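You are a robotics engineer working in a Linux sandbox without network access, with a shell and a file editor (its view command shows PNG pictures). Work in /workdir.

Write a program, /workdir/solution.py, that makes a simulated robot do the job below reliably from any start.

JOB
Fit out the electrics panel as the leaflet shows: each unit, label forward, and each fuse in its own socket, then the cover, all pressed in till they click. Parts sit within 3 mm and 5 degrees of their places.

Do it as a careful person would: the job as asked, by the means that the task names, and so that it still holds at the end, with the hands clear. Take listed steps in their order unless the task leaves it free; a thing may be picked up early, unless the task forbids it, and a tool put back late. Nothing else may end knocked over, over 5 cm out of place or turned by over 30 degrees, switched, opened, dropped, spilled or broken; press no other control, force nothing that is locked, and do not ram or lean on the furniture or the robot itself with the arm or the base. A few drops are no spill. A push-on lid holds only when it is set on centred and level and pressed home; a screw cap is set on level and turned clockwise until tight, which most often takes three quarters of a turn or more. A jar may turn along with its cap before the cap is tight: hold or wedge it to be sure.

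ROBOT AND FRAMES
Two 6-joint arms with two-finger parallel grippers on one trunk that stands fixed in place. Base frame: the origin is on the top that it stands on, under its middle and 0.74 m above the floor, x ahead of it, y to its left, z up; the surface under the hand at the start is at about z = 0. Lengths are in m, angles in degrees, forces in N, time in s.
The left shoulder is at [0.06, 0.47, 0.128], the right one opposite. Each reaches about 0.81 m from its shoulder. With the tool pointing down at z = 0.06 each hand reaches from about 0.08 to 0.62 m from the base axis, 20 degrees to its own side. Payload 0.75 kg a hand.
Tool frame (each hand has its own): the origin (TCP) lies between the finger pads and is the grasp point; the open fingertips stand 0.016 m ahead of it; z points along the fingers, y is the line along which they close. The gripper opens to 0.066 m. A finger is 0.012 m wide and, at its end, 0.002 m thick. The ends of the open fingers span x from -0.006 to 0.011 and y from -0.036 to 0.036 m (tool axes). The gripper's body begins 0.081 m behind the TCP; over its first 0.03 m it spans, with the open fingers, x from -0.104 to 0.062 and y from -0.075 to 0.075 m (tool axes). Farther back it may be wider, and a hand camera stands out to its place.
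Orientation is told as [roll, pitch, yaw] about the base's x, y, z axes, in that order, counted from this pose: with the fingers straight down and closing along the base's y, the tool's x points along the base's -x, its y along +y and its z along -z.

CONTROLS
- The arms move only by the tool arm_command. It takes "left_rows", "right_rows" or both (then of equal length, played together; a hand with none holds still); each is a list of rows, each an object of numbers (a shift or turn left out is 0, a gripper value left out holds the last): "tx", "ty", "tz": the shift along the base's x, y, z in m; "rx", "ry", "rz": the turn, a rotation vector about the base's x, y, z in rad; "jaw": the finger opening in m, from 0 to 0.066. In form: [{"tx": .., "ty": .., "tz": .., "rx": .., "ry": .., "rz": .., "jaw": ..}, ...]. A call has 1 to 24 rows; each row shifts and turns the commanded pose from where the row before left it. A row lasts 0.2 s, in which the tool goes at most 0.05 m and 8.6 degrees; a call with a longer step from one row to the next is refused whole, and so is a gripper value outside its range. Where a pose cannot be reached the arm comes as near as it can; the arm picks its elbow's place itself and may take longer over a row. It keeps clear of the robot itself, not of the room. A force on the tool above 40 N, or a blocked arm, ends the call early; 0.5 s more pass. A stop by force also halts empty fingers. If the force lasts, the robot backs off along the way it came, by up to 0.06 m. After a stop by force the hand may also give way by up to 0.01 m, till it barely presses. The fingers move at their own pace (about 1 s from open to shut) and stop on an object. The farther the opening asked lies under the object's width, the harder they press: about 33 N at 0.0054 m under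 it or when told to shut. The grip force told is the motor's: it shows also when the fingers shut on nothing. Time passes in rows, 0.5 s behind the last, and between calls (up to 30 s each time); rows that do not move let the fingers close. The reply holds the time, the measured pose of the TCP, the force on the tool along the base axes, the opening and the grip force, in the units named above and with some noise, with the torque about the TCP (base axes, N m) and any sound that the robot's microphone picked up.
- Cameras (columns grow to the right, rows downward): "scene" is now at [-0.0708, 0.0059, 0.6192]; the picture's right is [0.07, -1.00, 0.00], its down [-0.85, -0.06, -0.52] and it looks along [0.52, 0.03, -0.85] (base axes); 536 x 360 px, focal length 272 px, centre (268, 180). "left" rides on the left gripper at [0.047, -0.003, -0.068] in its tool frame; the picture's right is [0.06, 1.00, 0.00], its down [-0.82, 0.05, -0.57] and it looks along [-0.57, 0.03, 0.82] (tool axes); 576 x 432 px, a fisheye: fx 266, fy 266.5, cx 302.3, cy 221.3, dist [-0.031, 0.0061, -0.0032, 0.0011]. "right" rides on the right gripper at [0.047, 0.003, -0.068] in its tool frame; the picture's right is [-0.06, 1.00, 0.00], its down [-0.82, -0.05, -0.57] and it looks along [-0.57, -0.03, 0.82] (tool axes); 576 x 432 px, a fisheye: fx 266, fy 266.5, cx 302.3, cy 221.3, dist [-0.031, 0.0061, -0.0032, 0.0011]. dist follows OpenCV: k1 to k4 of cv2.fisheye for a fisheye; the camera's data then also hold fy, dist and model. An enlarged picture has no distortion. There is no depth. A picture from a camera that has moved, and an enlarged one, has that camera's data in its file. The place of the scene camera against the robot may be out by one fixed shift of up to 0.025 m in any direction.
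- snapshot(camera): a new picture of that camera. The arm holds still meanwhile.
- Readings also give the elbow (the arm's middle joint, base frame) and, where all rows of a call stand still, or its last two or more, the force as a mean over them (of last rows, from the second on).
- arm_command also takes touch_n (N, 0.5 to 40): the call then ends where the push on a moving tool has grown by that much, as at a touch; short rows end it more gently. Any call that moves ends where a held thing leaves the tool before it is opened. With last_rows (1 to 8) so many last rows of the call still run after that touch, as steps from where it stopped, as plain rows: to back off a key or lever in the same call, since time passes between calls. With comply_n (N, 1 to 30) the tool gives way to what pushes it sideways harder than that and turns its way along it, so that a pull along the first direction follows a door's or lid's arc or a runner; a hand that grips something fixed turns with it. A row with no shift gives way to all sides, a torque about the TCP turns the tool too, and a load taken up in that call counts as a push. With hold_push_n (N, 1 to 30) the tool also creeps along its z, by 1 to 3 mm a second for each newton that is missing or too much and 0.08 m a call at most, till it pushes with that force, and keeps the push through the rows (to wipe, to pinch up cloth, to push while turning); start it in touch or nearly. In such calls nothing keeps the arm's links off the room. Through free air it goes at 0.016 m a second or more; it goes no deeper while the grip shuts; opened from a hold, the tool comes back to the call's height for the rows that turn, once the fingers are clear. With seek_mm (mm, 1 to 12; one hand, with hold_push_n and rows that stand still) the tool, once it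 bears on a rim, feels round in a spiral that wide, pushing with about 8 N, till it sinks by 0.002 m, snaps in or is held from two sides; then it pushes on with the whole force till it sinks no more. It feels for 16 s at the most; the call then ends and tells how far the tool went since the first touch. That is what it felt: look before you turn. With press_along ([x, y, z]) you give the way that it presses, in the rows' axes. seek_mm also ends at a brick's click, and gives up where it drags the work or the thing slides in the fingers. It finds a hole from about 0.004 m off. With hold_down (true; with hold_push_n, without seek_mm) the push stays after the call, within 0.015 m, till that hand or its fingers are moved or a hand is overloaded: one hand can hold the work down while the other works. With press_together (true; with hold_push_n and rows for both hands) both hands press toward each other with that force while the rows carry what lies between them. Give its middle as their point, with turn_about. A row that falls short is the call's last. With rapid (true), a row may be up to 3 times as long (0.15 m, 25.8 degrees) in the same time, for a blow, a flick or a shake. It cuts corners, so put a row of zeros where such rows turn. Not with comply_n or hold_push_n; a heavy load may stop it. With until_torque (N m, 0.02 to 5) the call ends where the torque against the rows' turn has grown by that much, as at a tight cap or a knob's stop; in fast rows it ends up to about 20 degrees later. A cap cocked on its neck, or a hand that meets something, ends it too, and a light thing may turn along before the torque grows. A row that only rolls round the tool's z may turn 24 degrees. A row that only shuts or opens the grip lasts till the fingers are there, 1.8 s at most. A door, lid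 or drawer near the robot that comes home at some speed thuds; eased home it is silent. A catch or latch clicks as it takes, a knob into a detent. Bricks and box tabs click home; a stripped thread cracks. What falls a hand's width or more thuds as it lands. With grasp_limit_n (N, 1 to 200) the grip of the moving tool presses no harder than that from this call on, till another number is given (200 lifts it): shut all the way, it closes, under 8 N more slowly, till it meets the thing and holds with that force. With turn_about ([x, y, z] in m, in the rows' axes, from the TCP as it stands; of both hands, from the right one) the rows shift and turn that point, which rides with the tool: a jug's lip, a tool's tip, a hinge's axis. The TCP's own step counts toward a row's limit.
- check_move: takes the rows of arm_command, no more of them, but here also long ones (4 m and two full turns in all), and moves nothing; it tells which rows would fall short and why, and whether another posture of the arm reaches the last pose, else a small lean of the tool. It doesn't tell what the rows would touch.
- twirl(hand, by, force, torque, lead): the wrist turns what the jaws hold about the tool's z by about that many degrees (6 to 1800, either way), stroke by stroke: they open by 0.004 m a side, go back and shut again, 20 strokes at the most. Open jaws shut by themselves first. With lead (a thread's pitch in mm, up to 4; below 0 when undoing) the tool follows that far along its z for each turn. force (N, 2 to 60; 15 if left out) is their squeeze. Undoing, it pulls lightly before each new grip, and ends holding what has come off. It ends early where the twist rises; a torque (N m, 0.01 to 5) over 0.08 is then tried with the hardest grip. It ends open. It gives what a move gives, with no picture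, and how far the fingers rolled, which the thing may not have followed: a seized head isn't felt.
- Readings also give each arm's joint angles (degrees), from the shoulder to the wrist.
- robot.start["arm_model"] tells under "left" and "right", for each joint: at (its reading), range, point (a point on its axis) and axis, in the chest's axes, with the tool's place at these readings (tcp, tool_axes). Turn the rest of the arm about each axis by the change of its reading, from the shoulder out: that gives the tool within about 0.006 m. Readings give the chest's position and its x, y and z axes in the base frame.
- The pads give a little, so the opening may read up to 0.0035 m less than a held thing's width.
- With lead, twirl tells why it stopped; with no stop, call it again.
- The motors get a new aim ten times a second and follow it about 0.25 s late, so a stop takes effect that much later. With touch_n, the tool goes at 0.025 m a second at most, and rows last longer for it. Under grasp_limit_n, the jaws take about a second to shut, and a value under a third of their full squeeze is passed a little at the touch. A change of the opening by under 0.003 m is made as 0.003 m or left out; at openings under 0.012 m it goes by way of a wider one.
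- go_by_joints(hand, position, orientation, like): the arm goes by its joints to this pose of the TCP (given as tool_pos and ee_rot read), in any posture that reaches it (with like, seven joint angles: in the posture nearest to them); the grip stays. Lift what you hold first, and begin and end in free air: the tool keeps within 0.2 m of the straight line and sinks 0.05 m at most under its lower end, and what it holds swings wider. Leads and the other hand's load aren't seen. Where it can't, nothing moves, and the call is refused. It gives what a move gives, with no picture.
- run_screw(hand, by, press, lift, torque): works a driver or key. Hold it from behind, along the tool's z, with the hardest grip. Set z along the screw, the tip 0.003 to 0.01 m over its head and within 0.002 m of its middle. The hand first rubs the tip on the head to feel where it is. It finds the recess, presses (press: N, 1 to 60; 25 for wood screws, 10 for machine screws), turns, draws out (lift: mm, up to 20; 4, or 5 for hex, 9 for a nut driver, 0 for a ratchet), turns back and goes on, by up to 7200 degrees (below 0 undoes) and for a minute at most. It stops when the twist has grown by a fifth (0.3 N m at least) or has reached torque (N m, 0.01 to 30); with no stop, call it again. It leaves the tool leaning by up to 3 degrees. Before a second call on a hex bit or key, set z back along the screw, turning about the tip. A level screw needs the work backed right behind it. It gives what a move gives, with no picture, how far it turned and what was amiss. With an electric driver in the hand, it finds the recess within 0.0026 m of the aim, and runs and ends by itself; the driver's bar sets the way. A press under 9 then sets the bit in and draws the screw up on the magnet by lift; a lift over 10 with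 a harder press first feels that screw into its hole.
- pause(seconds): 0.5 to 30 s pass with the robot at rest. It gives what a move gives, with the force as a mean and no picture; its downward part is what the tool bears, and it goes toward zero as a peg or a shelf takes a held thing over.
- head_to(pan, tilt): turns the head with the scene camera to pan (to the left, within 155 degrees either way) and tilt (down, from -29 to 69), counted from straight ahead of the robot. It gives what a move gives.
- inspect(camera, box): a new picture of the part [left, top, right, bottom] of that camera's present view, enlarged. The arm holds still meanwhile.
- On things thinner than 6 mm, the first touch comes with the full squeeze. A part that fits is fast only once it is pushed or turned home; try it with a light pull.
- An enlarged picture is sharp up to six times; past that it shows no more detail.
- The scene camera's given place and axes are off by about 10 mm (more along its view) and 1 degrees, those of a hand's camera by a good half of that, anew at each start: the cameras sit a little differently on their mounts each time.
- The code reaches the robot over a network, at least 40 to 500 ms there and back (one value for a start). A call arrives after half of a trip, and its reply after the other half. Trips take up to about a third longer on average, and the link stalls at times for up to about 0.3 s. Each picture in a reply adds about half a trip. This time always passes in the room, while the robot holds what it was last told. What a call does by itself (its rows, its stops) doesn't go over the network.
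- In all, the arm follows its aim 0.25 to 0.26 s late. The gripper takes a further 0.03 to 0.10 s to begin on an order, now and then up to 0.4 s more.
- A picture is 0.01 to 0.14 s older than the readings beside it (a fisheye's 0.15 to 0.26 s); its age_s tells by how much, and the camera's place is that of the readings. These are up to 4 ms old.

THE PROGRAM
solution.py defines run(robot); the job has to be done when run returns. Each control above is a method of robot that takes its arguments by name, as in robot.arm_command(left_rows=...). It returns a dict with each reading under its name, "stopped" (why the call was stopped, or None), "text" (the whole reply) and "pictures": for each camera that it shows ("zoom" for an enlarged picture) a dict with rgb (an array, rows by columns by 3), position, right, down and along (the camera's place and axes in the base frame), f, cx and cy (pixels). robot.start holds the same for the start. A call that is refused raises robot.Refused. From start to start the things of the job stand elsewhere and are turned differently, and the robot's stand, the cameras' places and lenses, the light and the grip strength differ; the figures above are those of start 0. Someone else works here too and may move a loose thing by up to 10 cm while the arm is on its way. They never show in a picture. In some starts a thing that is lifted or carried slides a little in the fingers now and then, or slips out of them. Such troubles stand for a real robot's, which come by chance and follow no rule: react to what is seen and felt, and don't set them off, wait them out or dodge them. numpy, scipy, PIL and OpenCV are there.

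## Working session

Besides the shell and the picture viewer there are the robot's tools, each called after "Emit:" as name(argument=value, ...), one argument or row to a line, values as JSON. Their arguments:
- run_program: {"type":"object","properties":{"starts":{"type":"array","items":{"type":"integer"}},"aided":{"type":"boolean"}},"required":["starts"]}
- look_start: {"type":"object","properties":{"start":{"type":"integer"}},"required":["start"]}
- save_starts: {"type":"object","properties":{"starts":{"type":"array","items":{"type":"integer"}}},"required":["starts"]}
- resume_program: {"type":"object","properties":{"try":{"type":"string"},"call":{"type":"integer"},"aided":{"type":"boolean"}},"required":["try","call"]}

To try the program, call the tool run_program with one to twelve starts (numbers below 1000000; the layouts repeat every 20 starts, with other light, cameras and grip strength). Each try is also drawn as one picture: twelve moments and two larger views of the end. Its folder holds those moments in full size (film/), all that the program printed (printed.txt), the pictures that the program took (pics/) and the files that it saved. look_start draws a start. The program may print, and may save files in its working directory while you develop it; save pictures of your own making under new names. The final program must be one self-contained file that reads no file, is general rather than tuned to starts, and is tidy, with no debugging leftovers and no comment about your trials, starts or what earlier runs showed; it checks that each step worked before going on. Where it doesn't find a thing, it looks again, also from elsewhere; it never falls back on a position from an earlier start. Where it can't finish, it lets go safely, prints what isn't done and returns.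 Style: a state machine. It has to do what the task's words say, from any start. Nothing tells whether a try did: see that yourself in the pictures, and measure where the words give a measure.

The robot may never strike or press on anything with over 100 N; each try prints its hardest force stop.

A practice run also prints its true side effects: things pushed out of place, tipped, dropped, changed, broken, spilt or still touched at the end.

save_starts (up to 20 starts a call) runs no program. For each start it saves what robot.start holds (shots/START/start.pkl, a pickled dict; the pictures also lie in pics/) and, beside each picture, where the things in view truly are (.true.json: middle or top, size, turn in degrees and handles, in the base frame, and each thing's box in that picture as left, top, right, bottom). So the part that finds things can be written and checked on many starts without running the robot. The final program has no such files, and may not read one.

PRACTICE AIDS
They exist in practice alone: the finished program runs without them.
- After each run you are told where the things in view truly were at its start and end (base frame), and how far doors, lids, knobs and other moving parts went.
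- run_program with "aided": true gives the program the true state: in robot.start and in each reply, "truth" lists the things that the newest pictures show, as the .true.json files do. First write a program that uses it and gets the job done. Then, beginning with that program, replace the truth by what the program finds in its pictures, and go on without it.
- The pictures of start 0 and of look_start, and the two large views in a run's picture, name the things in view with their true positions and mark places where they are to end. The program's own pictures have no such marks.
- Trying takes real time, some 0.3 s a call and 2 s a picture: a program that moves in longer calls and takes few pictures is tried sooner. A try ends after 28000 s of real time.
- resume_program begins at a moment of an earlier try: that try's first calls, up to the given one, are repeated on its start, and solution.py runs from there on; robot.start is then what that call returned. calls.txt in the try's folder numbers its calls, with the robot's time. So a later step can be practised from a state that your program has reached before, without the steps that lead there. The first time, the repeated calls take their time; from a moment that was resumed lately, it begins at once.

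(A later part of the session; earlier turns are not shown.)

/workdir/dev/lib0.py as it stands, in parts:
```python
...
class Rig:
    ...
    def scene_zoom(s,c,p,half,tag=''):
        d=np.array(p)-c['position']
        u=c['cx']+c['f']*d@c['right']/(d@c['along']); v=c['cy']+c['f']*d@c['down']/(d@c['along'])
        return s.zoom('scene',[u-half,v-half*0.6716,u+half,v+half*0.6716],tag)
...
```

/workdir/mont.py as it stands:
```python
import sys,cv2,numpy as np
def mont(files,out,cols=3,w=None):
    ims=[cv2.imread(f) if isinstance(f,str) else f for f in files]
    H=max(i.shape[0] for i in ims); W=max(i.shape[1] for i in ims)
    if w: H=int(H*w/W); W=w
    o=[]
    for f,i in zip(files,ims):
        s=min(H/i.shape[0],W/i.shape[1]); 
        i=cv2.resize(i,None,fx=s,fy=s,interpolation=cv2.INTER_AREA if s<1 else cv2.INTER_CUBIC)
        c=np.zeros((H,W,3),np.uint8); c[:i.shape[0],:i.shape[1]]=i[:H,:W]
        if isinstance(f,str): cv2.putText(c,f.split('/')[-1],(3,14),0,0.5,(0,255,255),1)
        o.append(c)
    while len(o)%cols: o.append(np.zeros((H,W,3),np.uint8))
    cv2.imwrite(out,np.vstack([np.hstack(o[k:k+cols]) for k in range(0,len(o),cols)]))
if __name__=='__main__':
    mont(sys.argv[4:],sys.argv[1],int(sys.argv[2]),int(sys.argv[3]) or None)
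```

View /workdir/tmp/m.png

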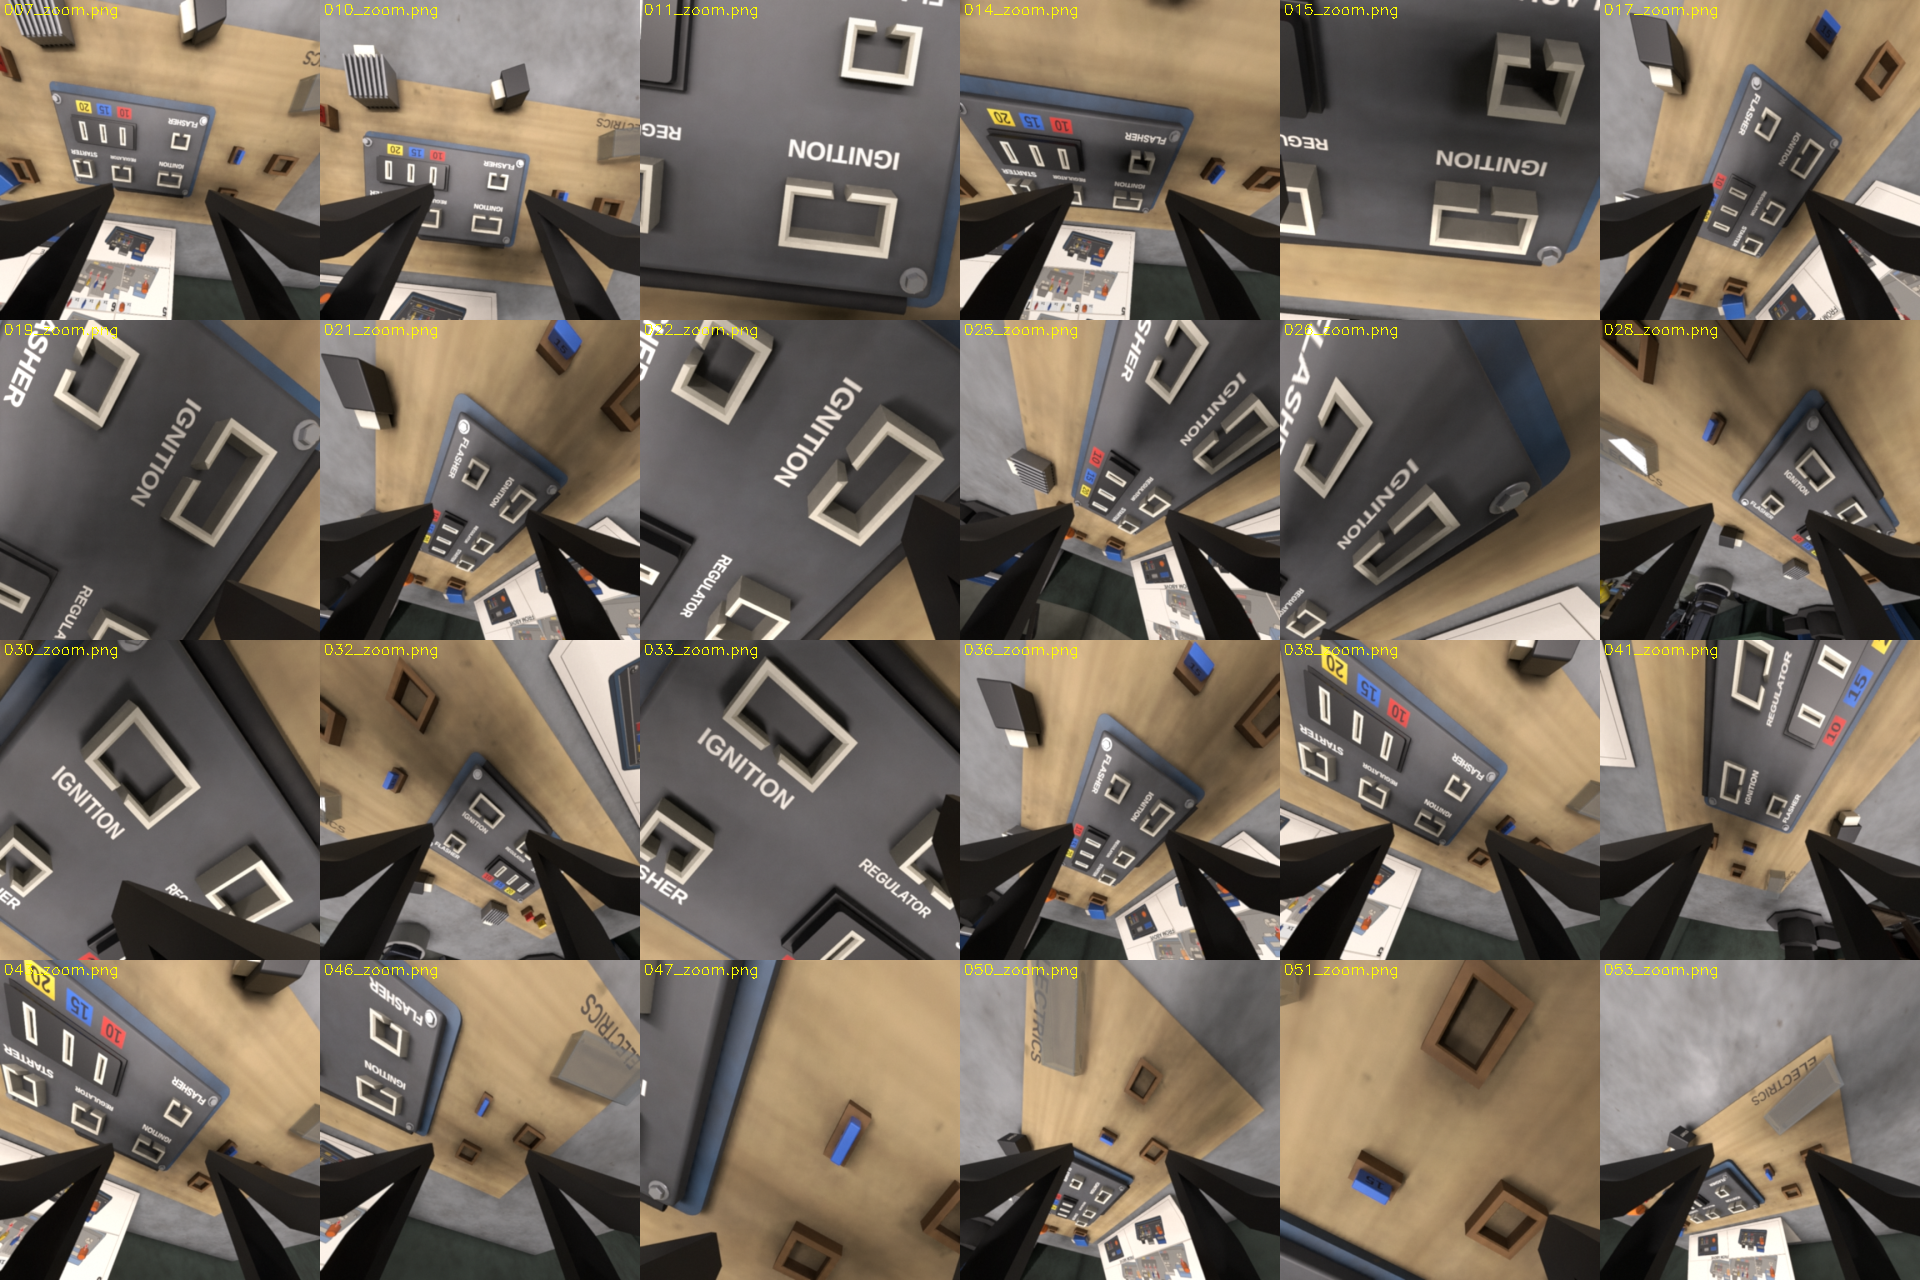

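```bash
cd /workdir; cat > dev/t1.py <<'EOF'
import pickle, numpy as np, cv2
L=pickle.load(open('runs/005_start0/log.pkl','rb'))
def rect(pic,z,x0,x1,y0,y1,res):
    xs=np.arange(x1,x0,-res); ys=np.arange(y1,y0,-res)
    P=np.stack(np.broadcast_arrays(xs[:,None],ys[None,:],z),-1)-pic['position']
    d=P@pic['along']
    u=pic['cx']+pic['f']*(P@pic['right'])/d; v=pic['cy']+pic['f']*(P@pic['down'])/d
    im=cv2.remap(pic['rgb'][:,:,::-1],u.astype('f4')-.5,v.astype('f4')-.5,cv2.INTER_CUBIC)
    return im
a=rect(L[2]['pic'],0.038,0.245,0.445,-0.14,0.14,0.0002)
b=rect(L[1]['pic'],0.014,0.18,0.5,-0.35,0.35,0.0005)
for im,st in((a,50),(b,100)):
    for k in range(0,im.shape[1],st): im[:,k]=im[:,k]//2+np.array([0,127,0],np.uint8); cv2.putText(im,str(k),(k,12),0,0.4,(0,255,255))
    for k in range(0,im.shape[0],st): im[k]=im[k]//2+np.array([0,127,0],np.uint8); cv2.putText(im,str(k),(0,k),0,0.4,(0,255,255))
W=min(a.shape[1],b.shape[1])
cv2.imwrite('tmp/m.png',np.vstack([a[:,:W],b[:,:W]]))
EOF
python3 dev/t1.py
```

```text
(no output)
```

View /workdir/tmp/m.png

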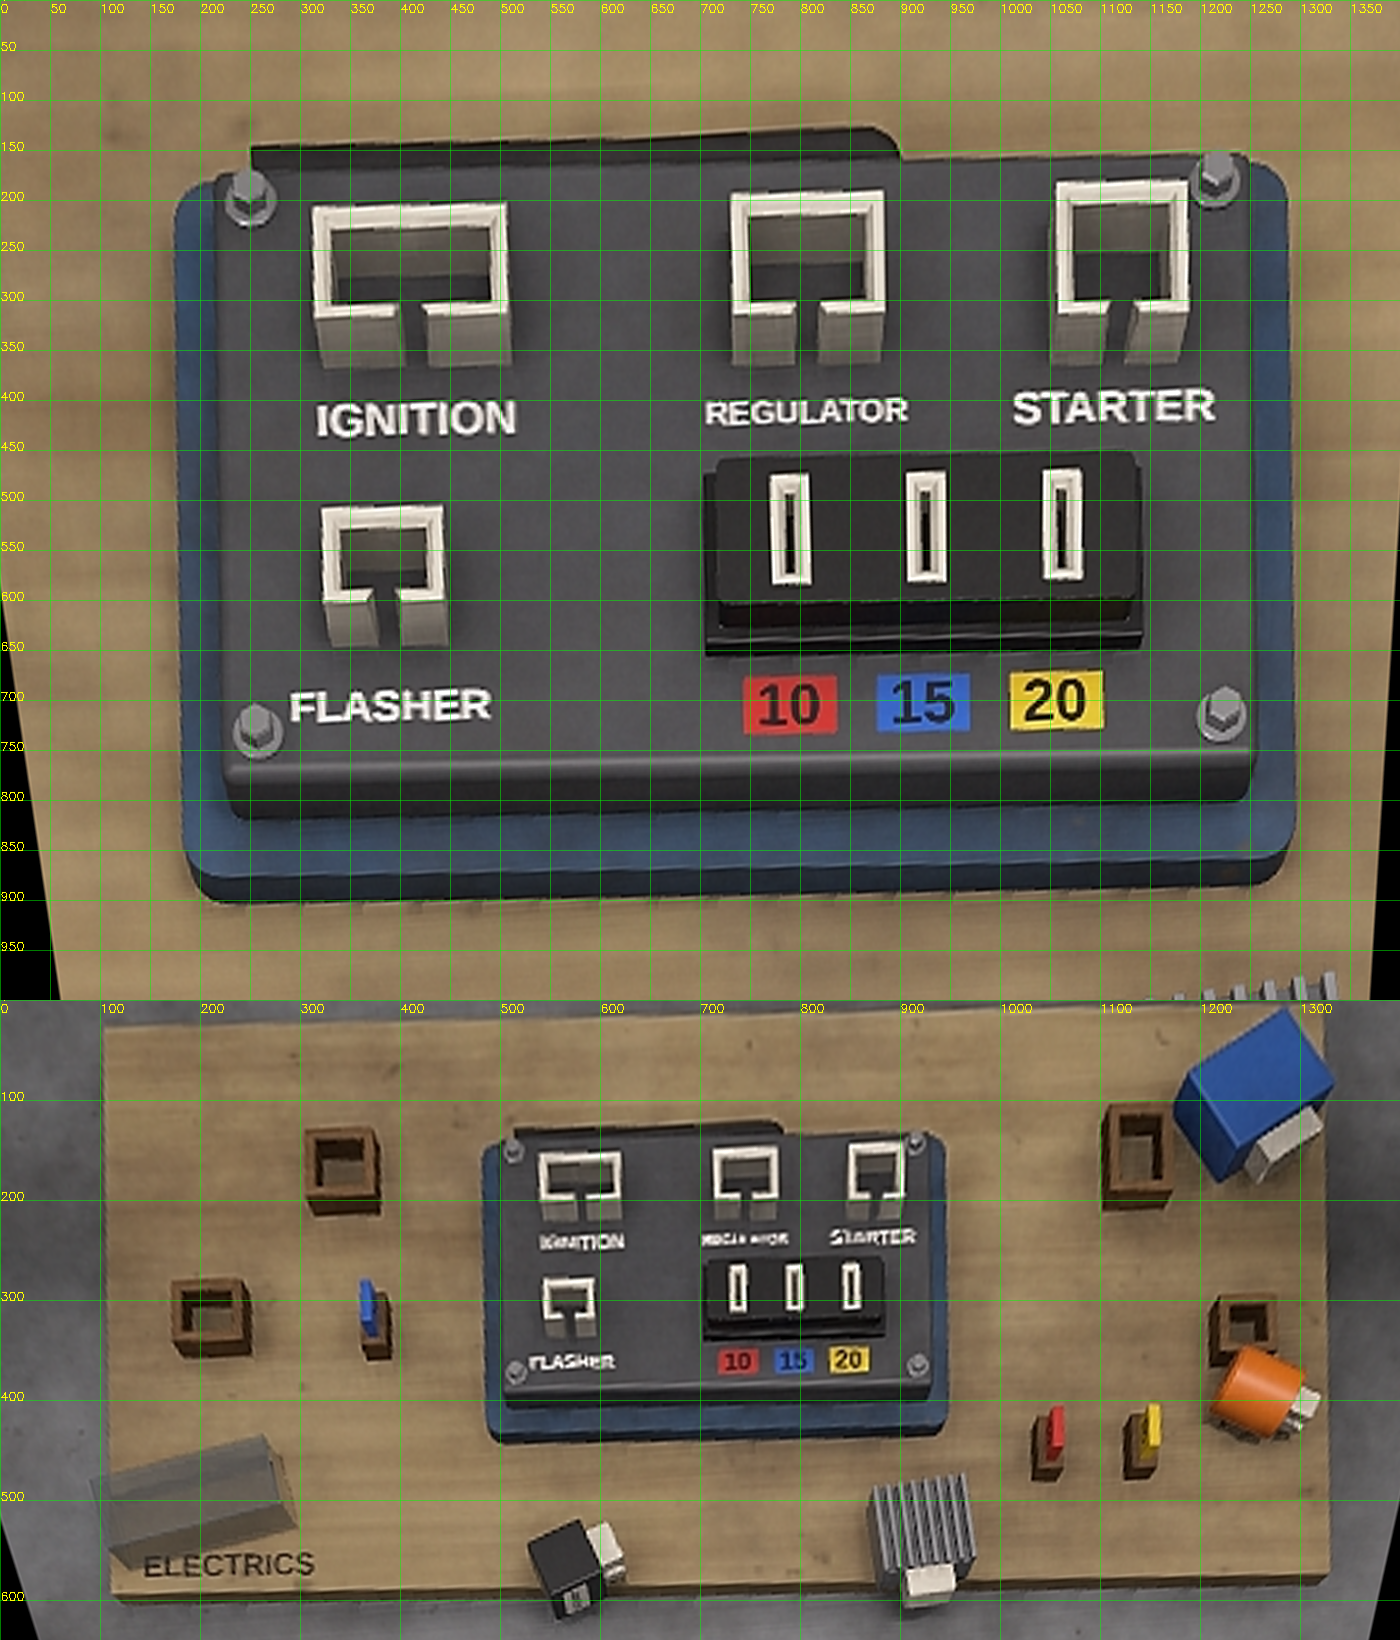

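```bash
cd /workdir; mkdir -p src; cat > src/a_head.py <<'EOF'
"""Fits out the electrics panel: four units, three fuses and the fuse cover.

Cameras and parts are located by fitting solid models to the edges in enlarged pictures. The world
frame is that of the panel: origin on the table under its middle, x away from its labelled front.
"""
import itertools

import cv2
import numpy as np
from scipy.optimize import least_squares
from scipy.spatial import ConvexHull
from scipy.spatial.transform import Rotation

MM = 0.001
DEG = np.pi / 180
EX, EY, EZ = np.eye(3)


# ---------------------------------------------------------------- rigid motions

def unit(v):
    v = np.asarray(v, float)
    return v / np.maximum(np.linalg.norm(v, axis=-1, keepdims=True), 1e-12)


def rot(vector):
    return cv2.Rodrigues(np.asarray(vector, float).reshape(3, 1))[0]


def rotvec(matrix):
    return Rotation.from_matrix(matrix[:3, :3]).as_rotvec()


def pose(rotation=None, place=(0, 0, 0)):
    T = np.eye(4)
    if rotation is not None:
        T[:3, :3] = rotation
    T[:3, 3] = place
    return T


def shift(x=0.0, y=0.0, z=0.0):
    return pose(None, (x, y, z))


def turn(axis, degrees):
    return pose(rot(np.asarray(axis) * degrees * DEG))


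def inv(T):
    return pose(T[:3, :3].T, -T[:3, :3].T @ T[:3, 3])


def apply(T, points):
    return np.asarray(points) @ T[:3, :3].T + T[:3, 3]


def twist(x):
    """The motion of a shift x[:3] and a turn x[3:]."""
    return pose(rot(x[3:]), x[:3])


def untwist(T):
    return np.r_[T[:3, 3], rotvec(T)]


def gap(A, B):
    """Distance (m) and angle (degrees) between two poses."""
    return np.linalg.norm(A[:3, 3] - B[:3, 3]), np.linalg.norm(rotvec(inv(A) @ B)) / DEG


def angle(a, b):
    return np.arccos(np.clip(unit(a) @ unit(b), -1, 1)) / DEG


def weights(shift_mm, turn_deg):
    """Information matrix of a pose known to these tolerances (one number or one for each axis)."""
    sigma = np.r_[np.broadcast_to(shift_mm, 3) * MM, np.broadcast_to(turn_deg, 3) * DEG]
    return np.diag(sigma ** -2.0)


def adjoint(T):
    """Takes a small motion told in frame T to the same motion told in T's parent frame."""
    R, p = T[:3, :3], T[:3, 3]
    A = np.zeros((6, 6))
    A[:3, :3] = A[3:, 3:] = R
    A[:3, 3:] = np.cross(p, R.T).T
    return A

EOF
cat > src/b_shape.py <<'EOF'

# ---------------------------------------------------------------- solid models

class Solid:
    """A convex piece of a model: the hull of its corners (mm), in one colour."""

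    def __init__(self, corners, colour, trust=1.0):
        self.corners = np.asarray(corners, float) * MM
        self.colour, self.trust = np.asarray(colour, float), trust
        hull = ConvexHull(self.corners)
        _, first, face = np.unique(np.round(hull.equations, 6) + 0.0, axis=0, return_index=True, return_inverse=True)
        self.planes = hull.equations[first]
        face = face.ravel()
        self.edges = []
        for i, around in enumerate(hull.neighbors):
            for k, j in enumerate(around):
                if i < j and face[i] != face[j]:
                    a, b = self.corners[np.delete(hull.simplices[i], k)]
                    self.edges.append(np.r_[a, b, self.planes[face[i], :3], self.planes[face[j], :3], trust])


def prism(outline, z0, z1, colour, trust=1.0):
    return Solid([(x, y, z) for x, y in outline for z in (z0, z1)], colour, trust)


def box(x0, x1, y0, y1, z0, z1, colour, trust=1.0):
    return prism(itertools.product((x0, x1), (y0, y1)), z0, z1, colour, trust)


def rounded(x, y, half_x, half_y, radius, steps=4):
    """Outline of a rectangle with round corners, or of a circle."""
    points = []
    for quarter, (sx, sy) in enumerate(((1, 1), (-1, 1), (-1, -1), (1, -1))):
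        for a in (quarter + np.linspace(0, 1, steps + 1)) * np.pi / 2:
            points.append((x + sx * (half_x - radius) + radius * np.cos(a),
                           y + sy * (half_y - radius) + radius * np.sin(a)))
    return np.unique(np.round(points, 9), axis=0)


class Shape:
    """A rigid body made of solids. Edges of solids with no trust only hide others."""

    def __init__(self, solids):
        self.solids = solids
        self.planes = np.vstack([s.planes for s in solids]).astype(np.float32)
        counts = [len(s.planes) for s in solids]
        self.first = np.cumsum([0] + counts[:-1])
        self.owner = np.repeat(np.arange(len(solids)), counts)
        self.colours = np.array([s.colour for s in solids])
        self.corners = np.vstack([s.corners for s in solids])
        self.low, self.high = self.corners.min(0), self.corners.max(0)
        self.edges = np.array([e for s in solids for e in s.edges if s.trust > 0]).reshape(-1, 13)

    def cast(self, origin, rays):
        """For rays from one origin: the distance to the first hit (inf if none) and the plane hit."""
        depth, plane = np.full(len(rays), np.inf), np.zeros(len(rays), int)
        with np.errstate(divide="ignore", invalid="ignore"):
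            a, b = (self.low - 1e-5 - origin) / rays, (self.high + 1e-5 - origin) / rays
            near = np.flatnonzero(np.minimum(a, b).max(1) <= np.maximum(a, b).min(1))
            if len(near) == 0:
                return depth, plane
            height = self.planes[:, :3] @ origin.astype(np.float32) + self.planes[:, 3]
            slope = self.planes[:, :3] @ rays[near].T.astype(np.float32)
            t = -height[:, None] / slope
        entering = np.where(slope < 0, t, -np.inf)
        enter = np.maximum.reduceat(entering, self.first)
        leave = np.minimum.reduceat(np.where(slope > 0, t, np.inf), self.first)
        enter = np.where((enter <= leave) & (enter > 0), enter, np.inf)
        solid, column = enter.argmin(0), np.arange(len(near))
        depth[near] = enter[solid, column]
        plane[near] = np.where(self.owner[:, None] == solid, entering, -np.inf).argmax(0)
        return depth, plane

    def distance(self, points):
        """About how far each point lies outside the body; negative inside."""
        return np.maximum.reduceat(self.planes[:, :3] @ points.T.astype(np.float32) + self.planes[:, 3:], self.first).min(0)


def trace(bodies, origin, rays):
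    """Casts rays at (shape, pose) pairs. Gives the distance, body, colour and normal of each first hit."""
    depth, which = np.full(len(rays), np.inf), np.full(len(rays), -1)
    colour, normal = np.zeros((len(rays), 3)), np.zeros((len(rays), 3))
    for k, (shape, T) in enumerate(bodies):
        R = T[:3, :3]
        d, plane = shape.cast((origin - T[:3, 3]) @ R, rays @ R)
        hit = d < depth
        plane = plane[hit]
        depth[hit], which[hit] = d[hit], k
        colour[hit] = shape.colours[shape.owner[plane]]
        normal[hit] = shape.planes[plane, :3] @ R.T
    return depth, which, colour, normal

EOF
cat > src/d_vision.py <<'EOF'

# ---------------------------------------------------------------- fitting models to pictures

class View:
    """An enlarged picture. T is the camera's pose in the world, told is what the robot read for it."""

    def __init__(self, picture):
        self.rgb = picture["rgb"].astype(np.float32)
        self.f, self.centre = float(picture["f"]), np.array([picture["cx"], picture["cy"]]) - 0.5
        self.size = np.array(self.rgb.shape[1::-1])
        u, _, vt = np.linalg.svd(np.array([picture["right"], picture["down"], picture["along"]]).T)
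        self.told = pose(u @ vt, picture["position"])
        self.T = self.told.copy()
        self.smooth = cv2.GaussianBlur(self.rgb, (0, 0), 0.7)
        self.maps = {}

    def project(self, points):
        c = apply(inv(self.T), points)
        return self.centre + self.f * c[..., :2] / np.maximum(c[..., 2:], 1e-4)

    def rays(self, pixels):
        flat = (np.asarray(pixels, float) - self.centre) / self.f
        return unit(np.concatenate([flat, np.ones(flat.shape[:-1] + (1,))], -1)) @ self.T[:3, :3].T

    def holds(self, pixels, margin=0):
        return ((pixels >= margin) & (pixels <= self.size - 1 - margin)).all(-1)

    def sample(self, pixels):
        pixels = pixels.astype(np.float32)
        return cv2.remap(self.smooth, pixels[..., 0], pixels[..., 1], cv2.INTER_LINEAR, borderMode=cv2.BORDER_REPLICATE)

    def direction_maps(self, step):
        """For eight directions, how well an edge of that normal shows near each pixel of the picture shrunk by step."""
        if step not in self.maps:
            gx, gy = (cv2.Sobel(self.smooth, cv2.CV_32F, *d) / 8 for d in ((1, 0), (0, 1)))
            xx, yy, xy = (gx * gx).mean(2), (gy * gy).mean(2), (gx * gy).mean(2)
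            size = np.hypot(xx - yy, 2 * xy) + 1e-6
            strength = size / (size + 9.0)
            maps = []
            for a in np.arange(8) * np.pi / 4:
                m = strength * np.maximum((np.cos(a) * (xx - yy) + np.sin(a) * 2 * xy) / size, 0) ** 2
                m = cv2.dilate(m.astype(np.float32), np.ones((step + 1, step + 1), np.uint8), anchor=(step // 2, step // 2))
                m = cv2.GaussianBlur(m[::step, ::step], (0, 0), 0.6)
                maps.append(m - 0.7 * cv2.GaussianBlur(m, (0, 0), 4))
            self.maps[step] = np.array(maps)
        return self.maps[step]


def lit(colour, normal):
    """The look of a face under light from above."""
    return colour * (0.62 + 0.38 * normal[:, 2:])


class Outline:
    """Points on those edges of a body that a view should show, with the colours expected on both sides."""

    def __init__(self, view, shape, T, others, spacing, see_through=False):
        eye = view.T[:3, 3]
        e = shape.edges
        towards = apply(inv(T), eye) - (e[:, :3] + e[:, 3:6]) / 2
        front_a, front_b = (towards * e[:, 6:9]).sum(1) > 0, (towards * e[:, 9:12]).sum(1) > 0
        crease = (e[:, 6:9] * e[:, 9:12]).sum(1) < 0.85
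        chosen = np.flatnonzero((front_a != front_b) | (front_a & crease) | (see_through & crease))
        a, b = e[chosen, :3], e[chosen, 3:6]
        length = np.linalg.norm(view.project(apply(T, a)) - view.project(apply(T, b)), axis=1)
        dither = (np.arange(len(a)) * 0.618) % 1
        count = np.minimum(length / spacing + dither, 1500 / spacing).astype(int)
        row = np.repeat(np.arange(len(a)), count)
        part = (np.arange(len(row)) - np.repeat(np.cumsum(count) - count, count) + 0.5) / count[row]
        local = a[row] + part[:, None] * (b - a)[row]
        points = apply(T, local)
        pixels = view.project(points)
        keep = view.holds(pixels, 3) & ((points - eye) @ view.T[:3, 2] > 0.02)
        row, local, points, pixels = row[keep], local[keep], points[keep], pixels[keep]
        tangent = unit(view.project(apply(T, local + 1e-4 * unit(b - a)[row])) - pixels)
        normal = tangent[:, ::-1] * (1, -1)
        n = len(row)
        rays = view.rays(np.vstack([pixels - 0.25 * normal, pixels + 0.25 * normal]))
        depth, which, colour, facing = trace(([] if see_through else [(shape, T)]) + list(others), eye, rays)
        distance = np.linalg.norm(points - eye, axis=1)
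        slack = 0.0004 + 2.0 * distance / view.f
        keep = np.minimum(depth[:n], depth[n:]) > distance - slack
        look = lit(colour, facing)
        self.unobstructed = keep.mean() if n else 0.0
        if see_through:
            look[:] = 0
        else:
            keep &= (np.abs(colour[:n] - colour[n:]).max(1) > 1) | ((facing[:n] * facing[n:]).sum(1) < 0.85)
        self.local, self.pixels, self.normal = local[keep], pixels[keep], normal[keep]
        self.edge = chosen[row[keep]]
        self.trust = e[self.edge, 12]
        self.sides = np.stack([look[:n], look[n:]], 1)[keep]
        self.known = ((which[:n] >= 0) & (which[n:] >= 0))[keep]
        self.view = view

    def measure(self, reach, width=1.5):
        """Looks along each normal for the four likeliest edges: their offsets (px) and how well they fit."""
        steps = np.arange(-reach - 2, reach + 3)
        line = self.pixels[:, None] + steps[:, None] * self.normal[:, None]
        tangent = self.normal[:, None, ::-1] * (1, -1)
        profile = sum(self.view.sample(line + k * tangent) for k in (-width, 0, width)) / 3
        slope = profile[:, 2:] - profile[:, :-2]
        expected = self.sides[:, 1] - self.sides[:, 0]
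        contrast = np.linalg.norm(expected, axis=1)
        size = np.linalg.norm(slope, axis=2) + 1e-6
        agree = (slope * unit(expected)[:, None]).sum(2) / size
        sure = (np.clip((contrast - 25) / 50, 0, 1) * self.known)[:, None]
        level = (4.0 + 0.09 * contrast * self.known)[:, None]
        left, mid, right = size[:, :-2], size[:, 1:-1], size[:, 2:]
        fits = mid ** 2 / (mid ** 2 + level ** 2) * (1 - sure + sure * np.clip(0.3 + agree[:, 1:-1], 0, 1))
        fits *= (mid >= left) & (mid > right)
        offset = steps[2:-2] + 0.5 * (left - right) / np.minimum(left - 2 * mid + right, -1e-6)
        best = np.argsort(-fits * np.exp(-0.5 * (steps[2:-2] / reach) ** 2), axis=1)[:, :4]
        self.fits = np.take_along_axis(fits, best, 1)
        self.offsets = np.where(self.fits > 0, np.take_along_axis(offset, best, 1), 0)

    def residuals(self, T, blur):
        """Distance to the edge that each point most likely belongs to, and the weight of that match."""
        moved = ((self.view.project(apply(T, self.local)) - self.pixels) * self.normal).sum(1)
        error = self.offsets - moved[:, None]
        likely = self.fits * np.exp(-0.5 * (error / blur) ** 2)
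        total = likely.sum(1)
        return (likely * error).sum(1) / (total + 1e-9), self.trust * total / (total + 0.2), likely.max(1)

    def jacobian(self, T):
        """Motion (px) of each point along its normal for small motions of the body in its own frame."""
        M = inv(self.view.T) @ T
        c = apply(M, self.local)
        g = np.c_[self.normal, -(self.normal * c[:, :2]).sum(1) / c[:, 2]] * (self.view.f / c[:, 2:]) @ M[:3, :3]
        return np.c_[g, np.cross(self.local, g)]


class Fit:
    """A fitted pose, the share of its edges that were found and the information that they gave."""

    def __init__(self, T, score=0.0, count=0, info=None):
        self.T, self.score, self.count = T, score, count
        self.info = np.zeros((6, 6)) if info is None else info


def fit_pose(views, shape, T, others=(), prior=None, reaches=(8, 3), spacing=4.0, see_through=False):
    """Moves a body till its edges lie on those in the views. prior is (pose, information in the body's frame)."""
    centre, stiffness = prior or (T, weights(20, 20))
    result = Fit(T)
    for reach in reaches:
        outlines = [Outline(v, shape, T, others, spacing, see_through) for v in views]
        outlines = [o for o in outlines if len(o.pixels) >= 6]
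        if not outlines:
            return Fit(T)
        for o in outlines:
            o.measure(reach, 4.0 if see_through else 1.5)
        for blur in np.geomspace(max(reach / 2, 1.0), max(reach / 6, 0.9), 6):
            info, pull, found = np.zeros((6, 6)), np.zeros(6), []
            for o in outlines:
                error, weight, match = o.residuals(T, blur)
                weight = weight / (blur ** 2 * max(1.0, weight.sum() / 60))
                J = o.jacobian(T)
                info += J.T @ (J * weight[:, None])
                pull += J.T @ (error * weight)
                found.append((match @ o.trust, o.trust.sum()))
            T = T @ twist(np.linalg.solve(info + stiffness, pull + stiffness @ untwist(inv(T) @ centre)))
        matched, count = np.sum(found, 0)
        result = Fit(T, matched / count, count, info)
    return result


def slide(view, outline, reach, step):
    """Slides an outline over the picture. Gives the map of how well it matches, with no shift at its middle."""
    maps = view.direction_maps(step)
    r = int(np.ceil(reach / step))
    maps = np.pad(maps, ((0, 0), (r + 1, r + 1), (r + 1, r + 1)))
    windows = np.lib.stride_tricks.sliding_window_view(maps, (2 * r + 1, 2 * r + 1), (1, 2))
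    direction = np.round(np.arctan2(outline.normal[:, 1], outline.normal[:, 0]) / (np.pi / 8)).astype(int) % 8
    u, v = (np.round(outline.pixels / step).astype(int) + 1).T
    return np.tensordot(outline.trust / outline.trust.sum(), windows[direction, v, u], 1)


def best_shifts(scores, step, count):
    """The highest peaks of a map made by slide, as (score, shift in px)."""
    scores = scores.astype(np.float32)
    v, u = np.nonzero(scores >= cv2.dilate(scores, np.ones((5, 5), np.uint8)))
    order = np.argsort(-scores[v, u])[:count]
    return [(scores[v[k], u[k]], (np.array([u[k], v[k]]) - len(scores) // 2) * step) for k in order]


def swing(view, pixel, offset):
    """The turn of the world about the camera that takes what shows at a pixel to pixel + offset."""
    a, b = view.rays([pixel, pixel + offset])
    R, eye = rot(np.cross(a, b)), view.T[:3, 3]
    return pose(R, eye - R @ eye)

EOF
cat > dev/core.py <<'EOF'
import glob as _g, pickle, sys, os, time
for _f in sorted(_g.glob('/workdir/src/*.py')):
    exec(compile(open(_f).read(),_f,'exec'))
np.set_printoptions(precision=3,suppress=True,linewidth=170)
sys.path.insert(0,'/workdir')
from mont import mont
def draw(view,bodies,others=(),scale=1.0,spacing=3,crop=None,see=False,gain=1.0):
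    im=np.clip(view.rgb[:,:,::-1]*gain,0,255).astype(np.uint8)
    im=cv2.resize(im,None,fx=scale,fy=scale,interpolation=cv2.INTER_CUBIC)
    for k,(s,T) in enumerate(bodies):
        o=Outline(view,s,T,[b for j,b in enumerate(bodies) if j!=k]+list(others),spacing,see)
        for p in o.pixels:
            cv2.circle(im,tuple(int(x) for x in np.round(((p+0.5)*scale-0.5)*16)),10,[(0,255,0),(255,0,255),(0,255,255),(255,255,0),(0,0,255)][k%5],-1,cv2.LINE_AA,4)
    if crop is not None:
        c=view.project(crop[0])*scale; h=crop[1]
        im=cv2.getRectSubPix(im,(2*h,2*h),(float(round(c[0]))+.5,float(round(c[1]))+.5))
    return im
def tw(T):
    x=untwist(T); return np.r_[x[:3]/MM,x[3:]/DEG]
EOF
cat > dev/panelfit.py <<'EOF'
import sys; sys.path.insert(0,'/workdir/dev')
from core import *
WOOD,NEST,TABLE,DECK,BASE,IVORY,BLACK=(185,150,105),(115,75,45),(130,130,132),(85,85,90),(65,88,120),(225,220,208),(45,45,47)
P0=dict(ix=30,iy=63,ihx=10.5,ihy=19, rx=31,ry=-15,rhx=11.5,rhy=15, sx=33,sy=-76,shx=13,shy=13, fx=-26.5,fy=69,fhx=9.5,fhy=12,
 wall=3.2,slot=2.7,zs=53,zd=40,zb=22,bx=0,
 kx=-19,ky=-38,pitch=27,khx=11,khy=4,kwall=2.6,zk=50,zblk=49.5,bhx=14.5,bhy=42,lx=-48,lhx=5.5,lhy=9,
 ox=-0.5,n1x=65,n1y=180,n1hx=16,n1hy=16,n2x=-15,n2y=245,n2hx=14.5,n2hy=18,n3x=70,n3y=-205,n3hx=22,n3hy=14,n4x=-25,n4y=-260,n4hx=13,n4hy=15,nw=6,zn=27,
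 h1x=-16,h1y=165,h2x=-81,h2y=-160,h3y=-205,hhx=13,hhy=6,zh=27,dhx=60,dhy=103,phx=70,phy=112)
def ring(x,y,hx,hy,w,z0,z1,col,slot=0,wy=None):
    wy=wy or w
    S=[box(x+hx-w,x+hx,y-hy,y+hy,z0,z1,col),box(x-hx,x+hx,y-hy,y-hy+wy,z0,z1,col),box(x-hx,x+hx,y+hy-wy,y+hy,z0,z1,col)]
    if slot: S+=[box(x-hx,x-hx+w,y-hy,y-slot,z0,z1,col),box(x-hx,x-hx+w,y+slot,y+hy,z0,z1,col)]
    else: S+=[box(x-hx,x-hx+w,y-hy,y+hy,z0,z1,col)]
    return S
def world(p):
    g=type('P',(),p)
    S=[box(-400,500,-700,700,-20,0,TABLE,0),box(g.ox-140,g.ox+140,-300,300,0,14,WOOD),
       prism(rounded(g.bx,0,g.phx,g.phy,9),14,g.zb,BASE),prism(rounded(g.bx,0,g.dhx,g.dhy,5),g.zb,g.zd,DECK,0),box(60,71,-35,98,22,38,BLACK,0)]
    for k in 'irsf': S+=ring(p[k+'x'],p[k+'y'],p[k+'hx'],p[k+'hy'],g.wall,g.zd,g.zs,IVORY,g.slot)
    S+=[box(g.kx-g.bhx,g.kx+g.bhx,g.ky-g.bhy,g.ky+g.bhy,g.zd,g.zblk,BLACK,0.01)]
    for j,c in ((1,(210,60,55)),(0,(60,110,210)),(-1,(230,200,50))):
        y=g.ky+j*g.pitch
        S+=ring(g.kx,y,g.khx,g.khy,g.kwall,g.zd,g.zk,IVORY)
        S+=[box(g.lx-g.lhx,g.lx+g.lhx,y-g.lhy,y+g.lhy,g.zd-1,g.zd+0.1,c)]
    for k in ('n1','n2','n3','n4'): S+=ring(p[k+'x'],p[k+'y'],p[k+'hx'],p[k+'hy'],g.nw,14,g.zn,NEST)
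    for x,y in((g.h1x,g.h1y),(g.h2x,g.h2y),(g.h2x,g.h3y)): S+=[box(x-g.hhx,x+g.hhx,y-g.hhy,y+g.hhy,14,g.zh,NEST)]
    return Shape(S)
def locate(v,W,others=(),reach=60):
    c=[]
    T0=v.T.copy()
    for roll in (-6,-3,0,3,6):
        v.T=T0@turn(EZ,roll)
        o=Outline(v,W,np.eye(4),others,5)
        for s,d in best_shifts(slide(v,o,reach,3),3,2):
            c.append((s,inv(swing(v,o.pixels.mean(0),d))@v.T))
    c.sort(key=lambda x:-x[0]); best=None
    for s,T in c[:3]:
        v.T=T
        A=adjoint(inv(T))
        f=fit_pose([v],W,np.eye(4),others,(np.eye(4),A.T@weights(20,8)@A),(16,10,5,3),5)
        if best is None or f.score>best[0]: best=(f.score,inv(f.T)@T)
    v.T=best[1]; return best[0]
if __name__=='__main__':
    L=pickle.load(open('runs/005_start0/log.pkl','rb'))
    W=world(P0); ims=[]
    for e in [L[1],L[2]]+[e for e in L if e['tag']=='wide'][:4]:
        v=View(e['pic']); v.T=shift(-0.345)@v.told; t=time.time(); T0=v.T
        print(locate(v,W),tw(inv(T0)@v.T),time.time()-t)
        ims.append(draw(v,[(W,np.eye(4))],scale=1.15))
    mont(ims,'tmp/m.png',3)
EOF
python3 dev/panelfit.py
```

```text
0.6460437382781326 [-5.79   3.609  7.356  0.012 -0.093  0.898] 0.49132704734802246
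0.533983197344966 [-22.188  -2.099  -2.046  -0.511   1.239   0.291] 0.5050985813140869
0.42477099837071236 [-3.17   2.444  2.017 -0.068  0.606 -4.132] 0.5369992256164551
0.3667504702317768 [-4.163  1.15   3.508 -0.162  0.698 -3.778] 0.5908286571502686
0.40688731743489914 [-2.849  1.732  1.976  0.129  0.635 -4.221] 0.623504638671875
0.37351060677832976 [-3.223  4.402  5.279 -1.112  1.351 -3.202] 0.6466493606567383
```

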